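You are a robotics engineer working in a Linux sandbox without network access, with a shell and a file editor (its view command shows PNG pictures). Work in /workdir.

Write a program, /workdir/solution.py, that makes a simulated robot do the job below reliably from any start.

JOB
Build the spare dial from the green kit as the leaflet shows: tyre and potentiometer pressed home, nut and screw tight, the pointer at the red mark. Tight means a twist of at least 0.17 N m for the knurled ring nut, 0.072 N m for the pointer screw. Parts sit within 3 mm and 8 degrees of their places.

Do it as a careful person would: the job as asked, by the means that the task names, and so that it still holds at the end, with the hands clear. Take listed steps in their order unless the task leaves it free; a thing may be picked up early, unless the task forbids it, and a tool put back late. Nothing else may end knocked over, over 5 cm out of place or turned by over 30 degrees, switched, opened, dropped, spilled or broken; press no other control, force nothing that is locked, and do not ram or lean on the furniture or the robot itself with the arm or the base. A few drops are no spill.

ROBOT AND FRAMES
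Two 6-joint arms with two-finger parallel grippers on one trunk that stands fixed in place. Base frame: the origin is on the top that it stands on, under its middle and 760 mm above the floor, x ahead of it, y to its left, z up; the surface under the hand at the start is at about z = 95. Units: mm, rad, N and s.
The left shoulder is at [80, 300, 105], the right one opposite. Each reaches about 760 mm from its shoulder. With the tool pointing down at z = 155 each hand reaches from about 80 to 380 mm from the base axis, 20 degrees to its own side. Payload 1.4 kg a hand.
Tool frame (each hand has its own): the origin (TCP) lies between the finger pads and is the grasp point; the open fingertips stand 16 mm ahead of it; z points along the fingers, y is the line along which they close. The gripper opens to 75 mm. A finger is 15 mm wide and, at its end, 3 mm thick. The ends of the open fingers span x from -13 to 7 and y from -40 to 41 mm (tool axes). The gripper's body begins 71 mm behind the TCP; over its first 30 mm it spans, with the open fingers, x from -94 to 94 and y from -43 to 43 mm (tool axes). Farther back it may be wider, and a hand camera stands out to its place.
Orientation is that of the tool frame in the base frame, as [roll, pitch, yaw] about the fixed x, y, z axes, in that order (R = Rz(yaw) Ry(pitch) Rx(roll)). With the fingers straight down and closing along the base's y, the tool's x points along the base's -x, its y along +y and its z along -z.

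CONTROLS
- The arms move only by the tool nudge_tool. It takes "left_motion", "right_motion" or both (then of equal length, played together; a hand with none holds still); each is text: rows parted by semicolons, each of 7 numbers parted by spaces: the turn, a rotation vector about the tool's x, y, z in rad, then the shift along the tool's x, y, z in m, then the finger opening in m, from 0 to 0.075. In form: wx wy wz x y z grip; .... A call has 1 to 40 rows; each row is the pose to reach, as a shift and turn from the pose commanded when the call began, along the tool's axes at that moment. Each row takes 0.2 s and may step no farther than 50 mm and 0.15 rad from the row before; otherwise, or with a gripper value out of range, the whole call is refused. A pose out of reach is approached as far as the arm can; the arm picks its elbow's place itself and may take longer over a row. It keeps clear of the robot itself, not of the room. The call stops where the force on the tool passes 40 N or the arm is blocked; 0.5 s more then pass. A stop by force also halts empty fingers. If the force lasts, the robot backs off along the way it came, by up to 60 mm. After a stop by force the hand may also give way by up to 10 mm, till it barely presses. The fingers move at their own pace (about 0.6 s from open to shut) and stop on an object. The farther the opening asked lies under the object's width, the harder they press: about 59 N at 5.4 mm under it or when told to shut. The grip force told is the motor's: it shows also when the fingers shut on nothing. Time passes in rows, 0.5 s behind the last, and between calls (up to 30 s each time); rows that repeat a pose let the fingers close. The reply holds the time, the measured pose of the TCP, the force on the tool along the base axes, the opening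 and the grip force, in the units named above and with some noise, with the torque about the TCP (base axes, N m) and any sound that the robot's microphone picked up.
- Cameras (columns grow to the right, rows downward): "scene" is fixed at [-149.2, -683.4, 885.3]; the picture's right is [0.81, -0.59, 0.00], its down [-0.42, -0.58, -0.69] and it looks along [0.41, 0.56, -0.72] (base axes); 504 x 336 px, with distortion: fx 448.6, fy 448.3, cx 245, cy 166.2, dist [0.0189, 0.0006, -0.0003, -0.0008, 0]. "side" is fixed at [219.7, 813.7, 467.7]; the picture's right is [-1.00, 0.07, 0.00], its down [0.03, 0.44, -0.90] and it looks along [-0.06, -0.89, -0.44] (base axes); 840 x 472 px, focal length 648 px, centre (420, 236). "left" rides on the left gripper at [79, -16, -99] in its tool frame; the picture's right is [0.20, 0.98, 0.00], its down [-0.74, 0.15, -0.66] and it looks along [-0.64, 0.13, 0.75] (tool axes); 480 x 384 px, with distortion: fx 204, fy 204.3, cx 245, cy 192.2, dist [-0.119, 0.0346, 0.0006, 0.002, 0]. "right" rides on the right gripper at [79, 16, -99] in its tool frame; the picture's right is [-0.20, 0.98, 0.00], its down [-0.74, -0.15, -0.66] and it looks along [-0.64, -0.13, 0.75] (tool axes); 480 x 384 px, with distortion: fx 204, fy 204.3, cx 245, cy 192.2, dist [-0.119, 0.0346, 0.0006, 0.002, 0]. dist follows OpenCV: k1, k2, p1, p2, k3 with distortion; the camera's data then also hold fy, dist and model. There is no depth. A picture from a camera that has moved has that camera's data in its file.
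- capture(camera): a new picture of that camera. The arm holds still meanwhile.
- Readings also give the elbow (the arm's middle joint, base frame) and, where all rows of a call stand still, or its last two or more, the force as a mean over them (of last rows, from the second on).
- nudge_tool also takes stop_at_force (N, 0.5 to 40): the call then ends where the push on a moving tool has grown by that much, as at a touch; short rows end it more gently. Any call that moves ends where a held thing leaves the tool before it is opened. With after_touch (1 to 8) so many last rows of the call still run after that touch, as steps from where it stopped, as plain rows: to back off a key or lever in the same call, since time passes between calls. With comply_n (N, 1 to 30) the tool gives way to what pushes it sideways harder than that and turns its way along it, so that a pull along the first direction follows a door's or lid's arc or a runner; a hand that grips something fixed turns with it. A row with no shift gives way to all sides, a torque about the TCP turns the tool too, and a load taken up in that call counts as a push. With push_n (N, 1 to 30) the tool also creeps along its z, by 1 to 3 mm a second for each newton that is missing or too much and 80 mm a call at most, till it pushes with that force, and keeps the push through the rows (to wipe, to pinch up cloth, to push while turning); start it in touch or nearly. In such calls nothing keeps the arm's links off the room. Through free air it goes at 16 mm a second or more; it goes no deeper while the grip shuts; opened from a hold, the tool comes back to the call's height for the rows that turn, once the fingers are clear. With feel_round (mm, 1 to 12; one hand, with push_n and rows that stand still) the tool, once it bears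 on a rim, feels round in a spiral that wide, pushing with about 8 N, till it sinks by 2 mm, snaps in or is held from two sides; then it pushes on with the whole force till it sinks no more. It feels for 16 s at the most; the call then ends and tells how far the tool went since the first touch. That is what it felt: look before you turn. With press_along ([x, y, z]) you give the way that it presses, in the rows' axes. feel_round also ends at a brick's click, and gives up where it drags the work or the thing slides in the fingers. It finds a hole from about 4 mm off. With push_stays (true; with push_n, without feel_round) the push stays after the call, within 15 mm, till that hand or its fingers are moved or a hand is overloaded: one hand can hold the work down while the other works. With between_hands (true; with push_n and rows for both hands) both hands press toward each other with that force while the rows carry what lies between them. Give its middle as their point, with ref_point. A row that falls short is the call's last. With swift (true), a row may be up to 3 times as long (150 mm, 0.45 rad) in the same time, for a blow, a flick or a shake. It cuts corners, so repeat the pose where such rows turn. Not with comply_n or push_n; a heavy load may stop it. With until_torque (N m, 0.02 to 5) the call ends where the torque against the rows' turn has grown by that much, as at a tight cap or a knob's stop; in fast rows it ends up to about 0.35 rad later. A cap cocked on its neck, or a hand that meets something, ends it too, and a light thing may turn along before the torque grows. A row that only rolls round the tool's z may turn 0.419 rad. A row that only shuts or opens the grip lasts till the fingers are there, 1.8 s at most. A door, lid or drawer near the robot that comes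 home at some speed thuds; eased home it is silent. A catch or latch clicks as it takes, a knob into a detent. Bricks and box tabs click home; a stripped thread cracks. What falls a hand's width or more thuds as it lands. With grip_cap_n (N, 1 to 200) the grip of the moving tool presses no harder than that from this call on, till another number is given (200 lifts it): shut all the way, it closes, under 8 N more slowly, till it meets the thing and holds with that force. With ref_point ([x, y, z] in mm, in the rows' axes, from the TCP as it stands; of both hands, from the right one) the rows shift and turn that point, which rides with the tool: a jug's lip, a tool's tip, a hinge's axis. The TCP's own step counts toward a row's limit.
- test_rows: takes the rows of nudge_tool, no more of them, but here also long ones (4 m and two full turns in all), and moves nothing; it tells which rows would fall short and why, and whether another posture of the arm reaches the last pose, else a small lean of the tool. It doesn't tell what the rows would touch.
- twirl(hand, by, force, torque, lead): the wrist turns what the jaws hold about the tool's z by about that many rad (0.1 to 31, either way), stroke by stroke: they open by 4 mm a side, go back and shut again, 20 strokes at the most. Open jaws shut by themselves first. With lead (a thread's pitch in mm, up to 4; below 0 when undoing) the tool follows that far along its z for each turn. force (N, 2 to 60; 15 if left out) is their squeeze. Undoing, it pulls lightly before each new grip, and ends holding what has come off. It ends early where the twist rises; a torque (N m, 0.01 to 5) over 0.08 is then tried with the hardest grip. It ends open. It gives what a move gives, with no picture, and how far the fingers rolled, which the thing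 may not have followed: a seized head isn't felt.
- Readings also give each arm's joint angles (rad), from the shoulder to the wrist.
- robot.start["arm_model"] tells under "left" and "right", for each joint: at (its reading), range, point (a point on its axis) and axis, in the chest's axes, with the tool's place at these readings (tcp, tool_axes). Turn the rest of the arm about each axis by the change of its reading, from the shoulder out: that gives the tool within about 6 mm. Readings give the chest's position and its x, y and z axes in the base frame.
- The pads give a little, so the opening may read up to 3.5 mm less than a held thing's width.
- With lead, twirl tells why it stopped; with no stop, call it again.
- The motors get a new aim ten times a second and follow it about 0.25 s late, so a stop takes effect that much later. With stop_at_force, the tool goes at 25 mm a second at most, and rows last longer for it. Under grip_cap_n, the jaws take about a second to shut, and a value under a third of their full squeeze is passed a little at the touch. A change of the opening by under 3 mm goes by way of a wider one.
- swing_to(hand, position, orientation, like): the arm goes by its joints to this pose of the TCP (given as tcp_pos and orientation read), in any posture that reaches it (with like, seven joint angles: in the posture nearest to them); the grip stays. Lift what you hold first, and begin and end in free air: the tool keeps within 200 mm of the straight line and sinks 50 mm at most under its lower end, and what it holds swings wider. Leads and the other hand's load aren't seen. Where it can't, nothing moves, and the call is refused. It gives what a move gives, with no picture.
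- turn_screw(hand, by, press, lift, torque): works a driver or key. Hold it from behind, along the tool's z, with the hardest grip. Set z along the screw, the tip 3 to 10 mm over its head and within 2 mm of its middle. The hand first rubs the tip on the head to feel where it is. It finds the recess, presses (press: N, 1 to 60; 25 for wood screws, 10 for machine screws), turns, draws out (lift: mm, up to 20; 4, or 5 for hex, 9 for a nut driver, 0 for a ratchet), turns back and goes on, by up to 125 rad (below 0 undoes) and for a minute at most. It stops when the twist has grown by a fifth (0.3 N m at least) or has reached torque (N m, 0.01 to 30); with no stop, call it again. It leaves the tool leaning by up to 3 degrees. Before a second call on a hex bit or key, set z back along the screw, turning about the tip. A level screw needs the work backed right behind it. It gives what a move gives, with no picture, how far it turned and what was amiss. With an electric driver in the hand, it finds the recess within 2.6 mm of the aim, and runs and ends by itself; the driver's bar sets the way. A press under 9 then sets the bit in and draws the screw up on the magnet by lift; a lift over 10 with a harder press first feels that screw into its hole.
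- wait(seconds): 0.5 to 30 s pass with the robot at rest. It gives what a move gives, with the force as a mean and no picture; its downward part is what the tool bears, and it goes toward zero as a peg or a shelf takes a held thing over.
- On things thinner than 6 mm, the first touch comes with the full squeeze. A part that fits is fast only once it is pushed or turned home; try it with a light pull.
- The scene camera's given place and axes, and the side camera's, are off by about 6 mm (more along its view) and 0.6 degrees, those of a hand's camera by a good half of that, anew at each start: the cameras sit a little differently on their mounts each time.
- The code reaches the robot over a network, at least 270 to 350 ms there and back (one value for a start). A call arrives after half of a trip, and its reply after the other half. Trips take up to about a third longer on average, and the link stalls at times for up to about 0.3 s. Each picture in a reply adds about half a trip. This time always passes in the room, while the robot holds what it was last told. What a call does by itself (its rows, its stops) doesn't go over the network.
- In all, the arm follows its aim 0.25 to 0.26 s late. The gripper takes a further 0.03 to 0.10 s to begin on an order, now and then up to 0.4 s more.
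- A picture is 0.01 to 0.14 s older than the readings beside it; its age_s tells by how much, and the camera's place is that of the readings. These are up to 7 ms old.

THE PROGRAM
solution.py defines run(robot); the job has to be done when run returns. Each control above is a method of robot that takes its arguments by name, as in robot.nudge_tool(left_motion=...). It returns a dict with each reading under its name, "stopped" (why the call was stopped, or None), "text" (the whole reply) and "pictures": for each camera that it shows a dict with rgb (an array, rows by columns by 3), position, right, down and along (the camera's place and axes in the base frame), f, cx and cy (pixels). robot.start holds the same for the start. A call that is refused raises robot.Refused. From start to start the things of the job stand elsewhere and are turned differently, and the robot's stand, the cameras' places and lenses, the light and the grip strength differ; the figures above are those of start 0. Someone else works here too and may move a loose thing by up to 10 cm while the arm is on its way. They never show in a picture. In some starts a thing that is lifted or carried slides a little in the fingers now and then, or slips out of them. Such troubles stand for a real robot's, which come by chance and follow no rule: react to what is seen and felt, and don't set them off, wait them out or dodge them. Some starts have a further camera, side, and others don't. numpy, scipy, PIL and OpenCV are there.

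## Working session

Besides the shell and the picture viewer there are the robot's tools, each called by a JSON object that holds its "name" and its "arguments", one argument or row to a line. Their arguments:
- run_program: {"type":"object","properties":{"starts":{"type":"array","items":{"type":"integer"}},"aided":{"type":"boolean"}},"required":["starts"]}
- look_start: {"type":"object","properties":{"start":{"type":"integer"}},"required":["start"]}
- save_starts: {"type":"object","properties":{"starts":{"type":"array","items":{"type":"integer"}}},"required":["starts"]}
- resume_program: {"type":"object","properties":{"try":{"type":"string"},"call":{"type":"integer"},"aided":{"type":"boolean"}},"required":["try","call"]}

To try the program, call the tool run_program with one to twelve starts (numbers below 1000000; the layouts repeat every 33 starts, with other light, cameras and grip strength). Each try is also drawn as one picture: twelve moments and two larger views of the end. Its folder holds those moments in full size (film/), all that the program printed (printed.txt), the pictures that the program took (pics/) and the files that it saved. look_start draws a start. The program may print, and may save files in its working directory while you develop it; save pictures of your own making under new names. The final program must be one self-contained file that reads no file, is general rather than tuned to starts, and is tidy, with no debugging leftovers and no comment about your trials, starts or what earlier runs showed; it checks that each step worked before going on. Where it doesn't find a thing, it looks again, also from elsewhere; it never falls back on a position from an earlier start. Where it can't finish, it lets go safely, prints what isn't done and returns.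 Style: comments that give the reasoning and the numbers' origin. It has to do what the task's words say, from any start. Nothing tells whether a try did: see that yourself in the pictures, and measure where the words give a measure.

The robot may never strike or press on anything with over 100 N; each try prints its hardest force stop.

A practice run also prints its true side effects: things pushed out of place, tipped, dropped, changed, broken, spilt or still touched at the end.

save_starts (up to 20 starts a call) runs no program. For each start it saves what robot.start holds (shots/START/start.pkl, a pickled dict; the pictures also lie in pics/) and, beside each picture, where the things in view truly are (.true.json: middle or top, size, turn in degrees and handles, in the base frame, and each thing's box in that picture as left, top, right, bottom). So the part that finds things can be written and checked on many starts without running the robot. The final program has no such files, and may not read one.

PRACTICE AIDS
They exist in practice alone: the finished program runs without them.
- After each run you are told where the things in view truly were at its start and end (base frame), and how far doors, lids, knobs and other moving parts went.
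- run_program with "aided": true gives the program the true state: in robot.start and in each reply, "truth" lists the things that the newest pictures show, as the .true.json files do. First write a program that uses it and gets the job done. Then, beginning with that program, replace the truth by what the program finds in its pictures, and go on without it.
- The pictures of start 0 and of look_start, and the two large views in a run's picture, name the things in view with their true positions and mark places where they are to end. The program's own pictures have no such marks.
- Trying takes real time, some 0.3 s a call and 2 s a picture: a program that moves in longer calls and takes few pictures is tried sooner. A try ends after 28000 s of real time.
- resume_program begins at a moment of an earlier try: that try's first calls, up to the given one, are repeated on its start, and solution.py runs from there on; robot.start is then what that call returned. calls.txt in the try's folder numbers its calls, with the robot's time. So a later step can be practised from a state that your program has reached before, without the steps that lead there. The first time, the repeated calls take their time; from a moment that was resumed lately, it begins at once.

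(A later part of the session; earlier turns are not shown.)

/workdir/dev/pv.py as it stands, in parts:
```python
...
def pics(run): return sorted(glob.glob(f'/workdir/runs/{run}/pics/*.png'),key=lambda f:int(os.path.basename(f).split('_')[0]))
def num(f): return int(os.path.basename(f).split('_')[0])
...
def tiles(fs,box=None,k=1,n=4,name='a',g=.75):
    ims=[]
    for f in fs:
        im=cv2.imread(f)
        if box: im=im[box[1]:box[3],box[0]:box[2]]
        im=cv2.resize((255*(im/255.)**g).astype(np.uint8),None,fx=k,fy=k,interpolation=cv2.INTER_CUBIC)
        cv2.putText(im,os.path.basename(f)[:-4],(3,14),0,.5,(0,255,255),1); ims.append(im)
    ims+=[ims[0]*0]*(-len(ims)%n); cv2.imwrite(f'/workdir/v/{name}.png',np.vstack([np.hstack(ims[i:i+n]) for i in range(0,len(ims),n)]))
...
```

View /workdir/runs/042_start185/film.png

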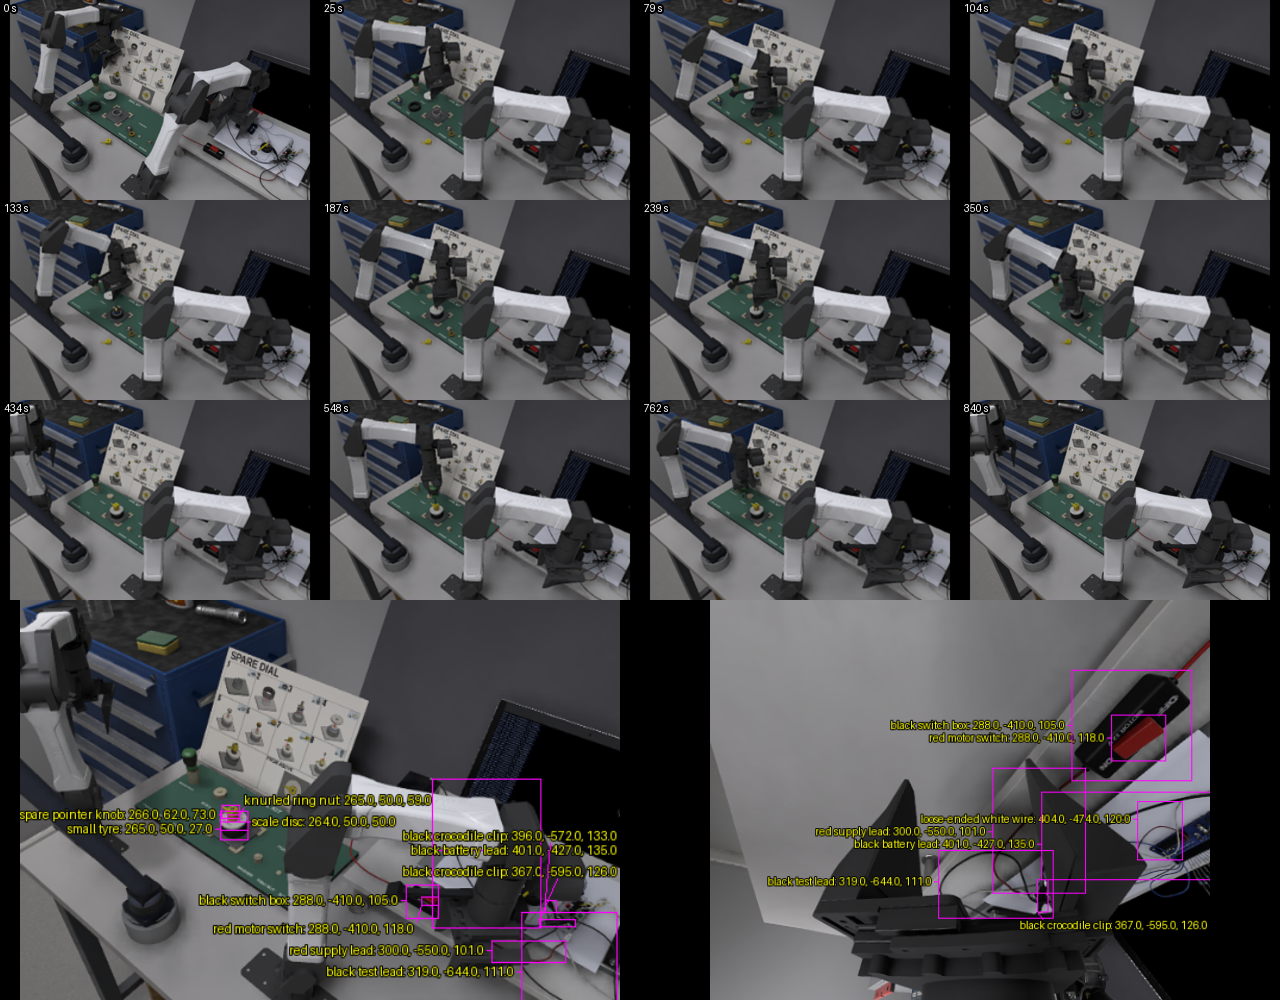

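View /workdir/runs/042_start186/film.png

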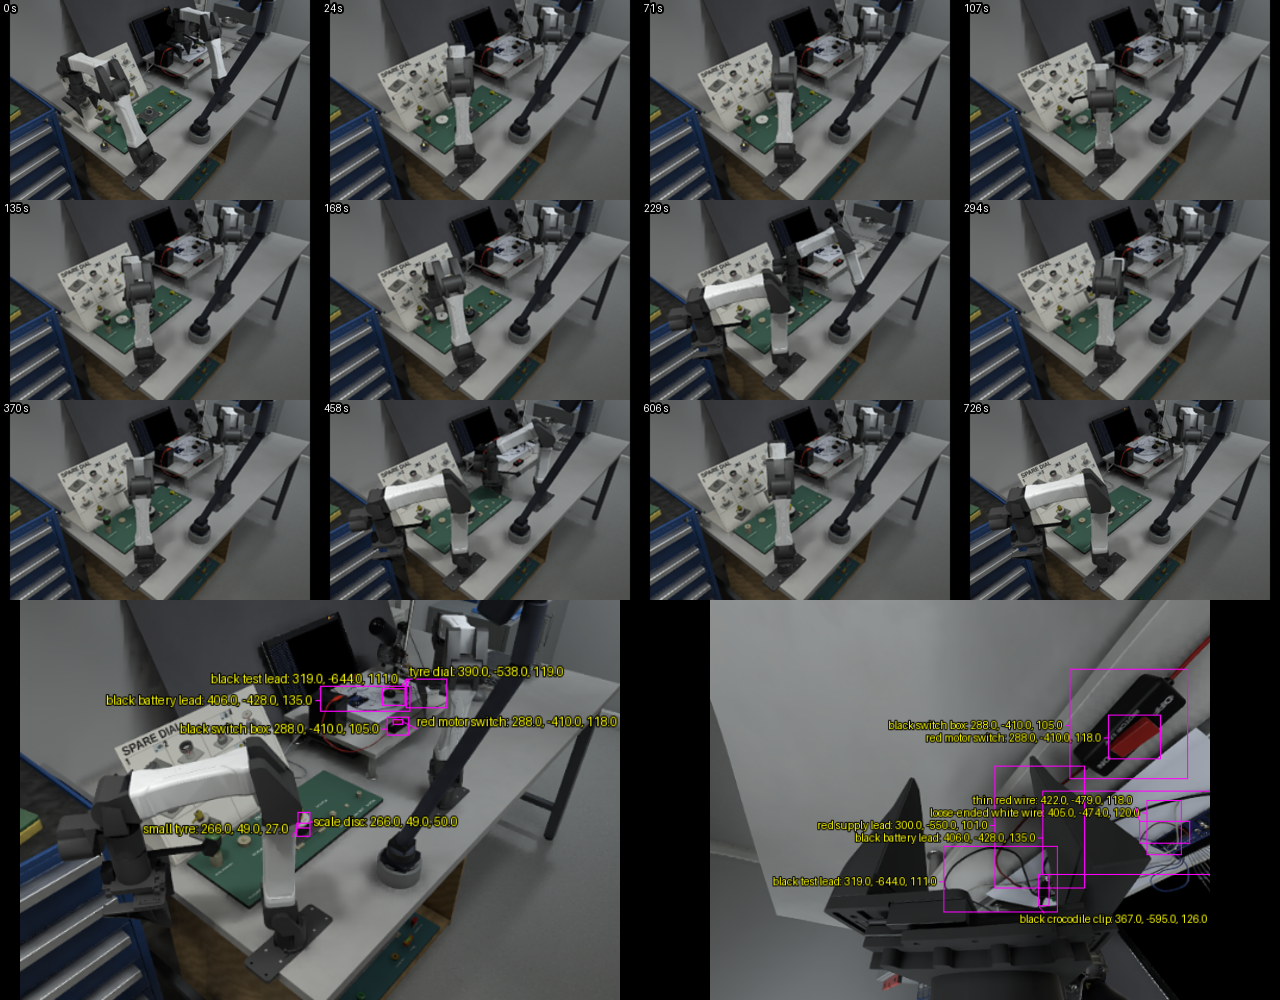

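```bash
cd /workdir && cat > /tmp/chk.py <<'E'
import sys; sys.path.insert(0,'/workdir/dev')
from pv import *
fs=[f for f in pics('042_start186') if 'left' in f or 'right' in f][-12:]
tiles(fs,k=.8,n=4,name='a')
fs=[f for f in pics('042_start180') if 'left' in f or 'right' in f]
print([num(f) for f in fs])
E
python /tmp/chk.py; grep -n twirl runs/042_start180/calls.txt | cut -c1-160 | head
```

```text
[0, 0, 6, 9, 13, 16, 18, 21, 23, 27, 33, 35, 39, 49, 52, 54, 58, 64, 66, 70, 76, 78, 81, 84, 90, 93, 96, 106, 108, 110, 114, 122, 124, 126, 138, 142, 144, 148, 154, 157, 159, 168, 172, 179, 183, 186, 190, 194, 197, 201, 204, 208, 211, 215, 218, 229, 231, 233, 236, 243, 245, 248, 253, 256, 258, 262, 267, 269, 271, 281, 285, 287, 290, 297, 299, 302, 308, 311, 313, 317, 325, 327, 330, 334, 343, 348, 354, 359, 365, 374, 381, 390, 395, 401, 406, 417, 420, 428]
```

View /workdir/v/a.png

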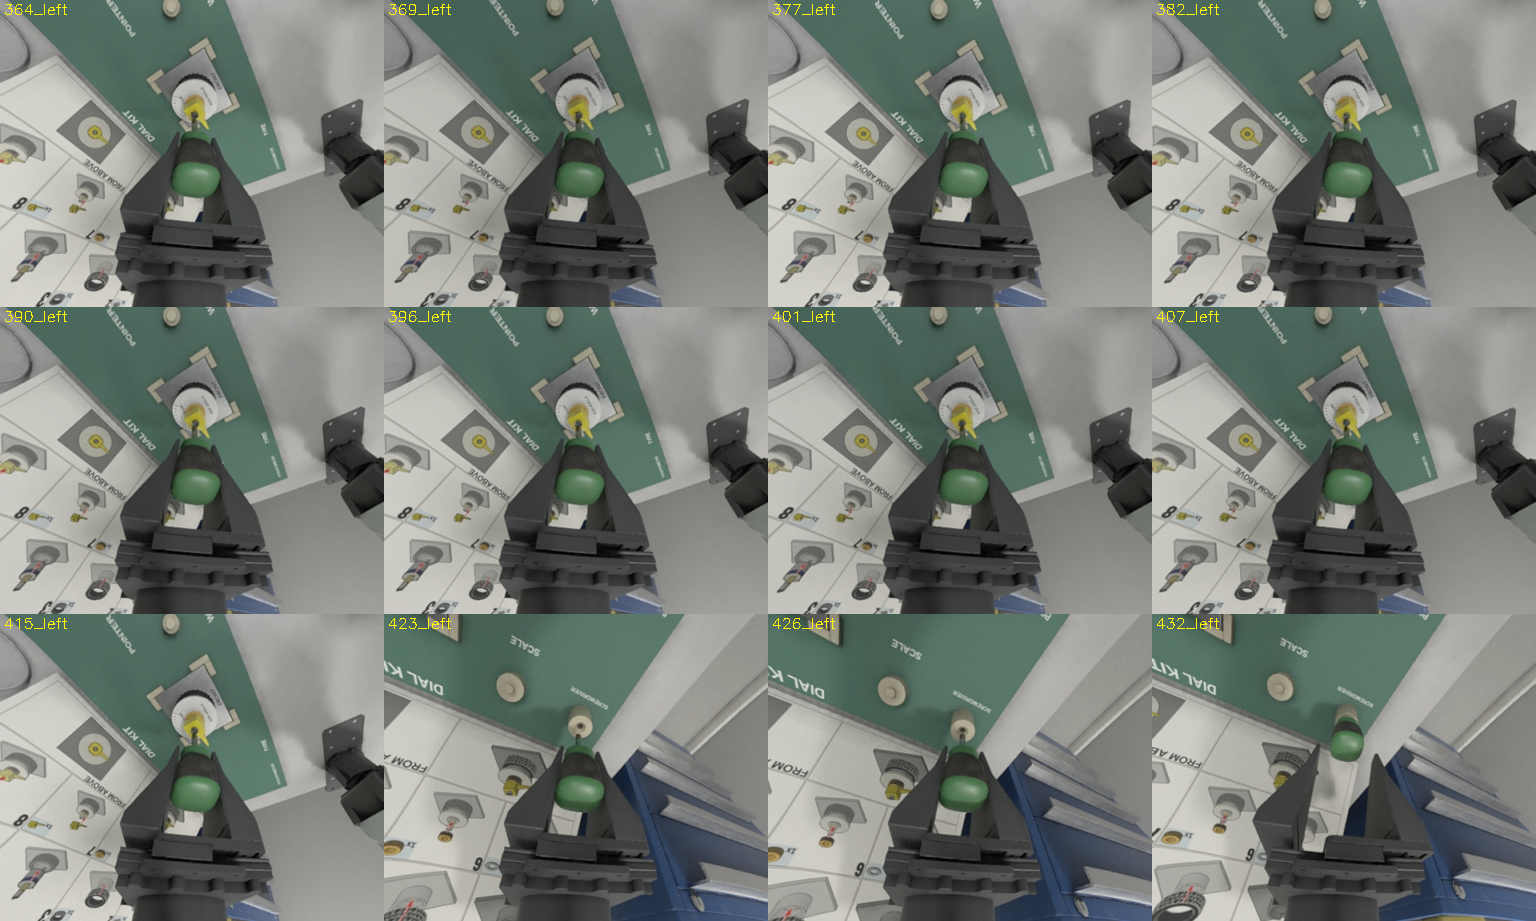

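```bash
cd /workdir && cat > /tmp/chk.py <<'E'
import sys; sys.path.insert(0,'/workdir/dev')
from pv import *
fs=[f for f in pics('042_start180') if ('left' in f or 'right' in f) and 138<=num(f)<=218]
tiles(fs,box=(170,60,330,220),k=1.7,n=6,name='a')
E
python /tmp/chk.py
```

```text
(no output)
```

View /workdir/v/a.png

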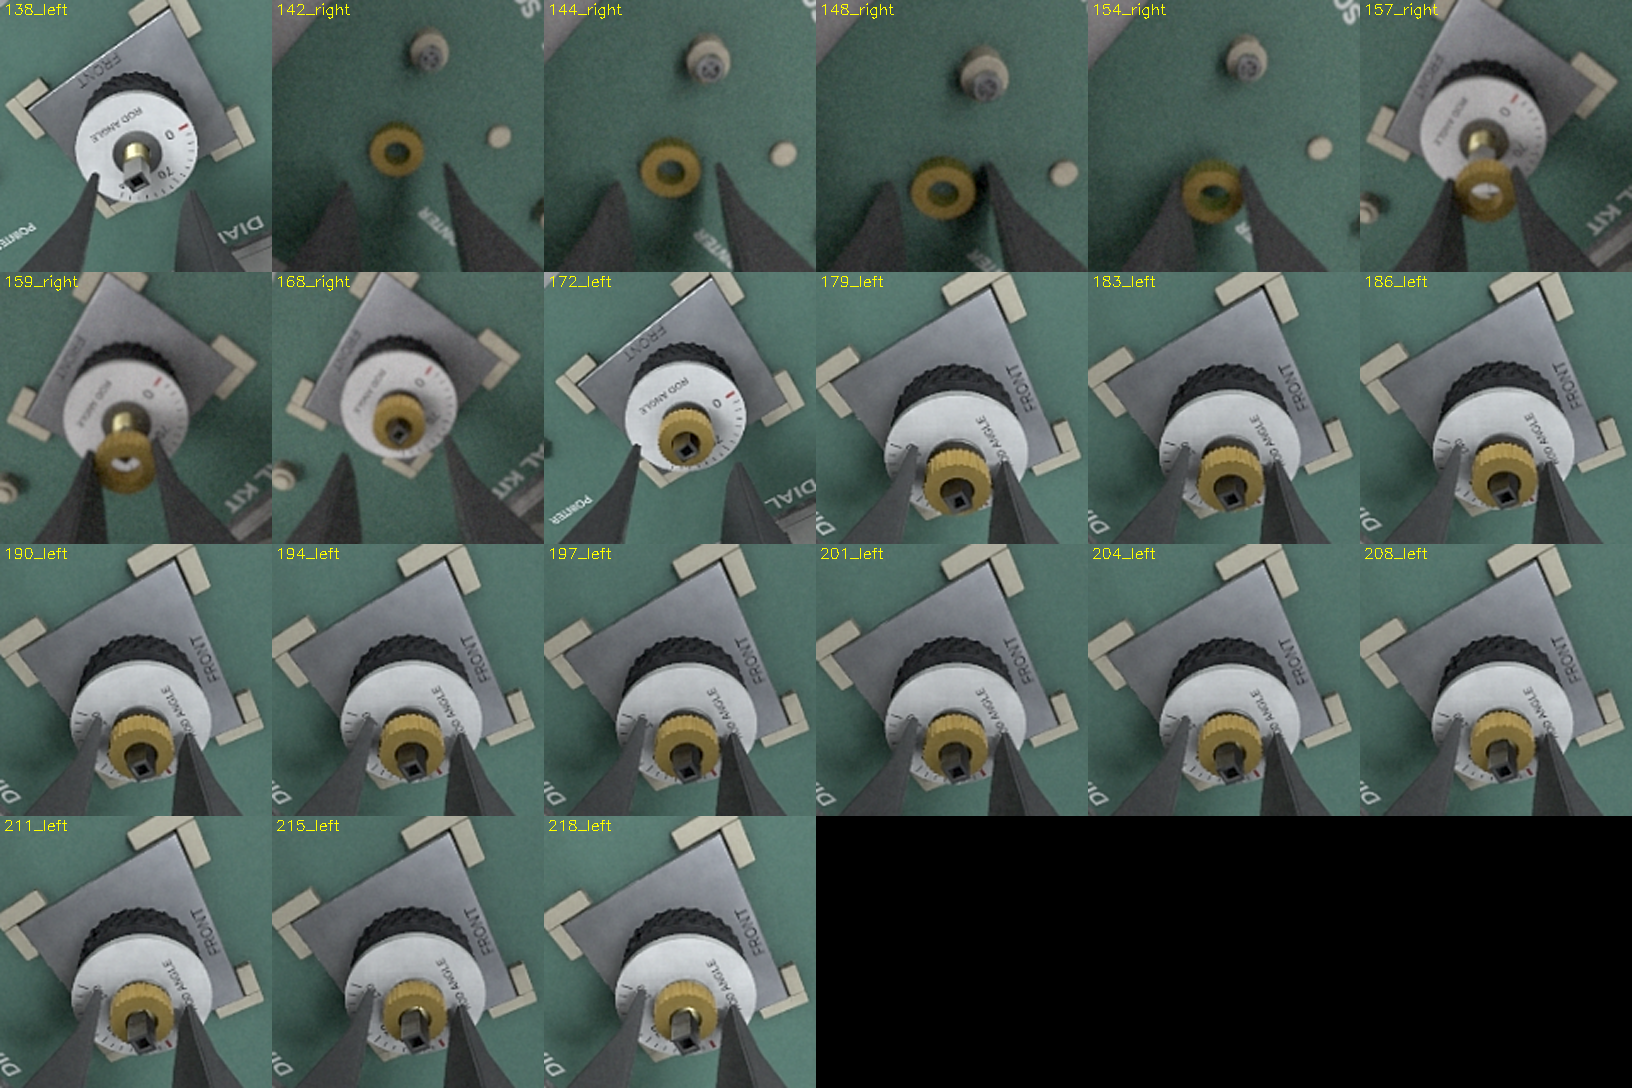

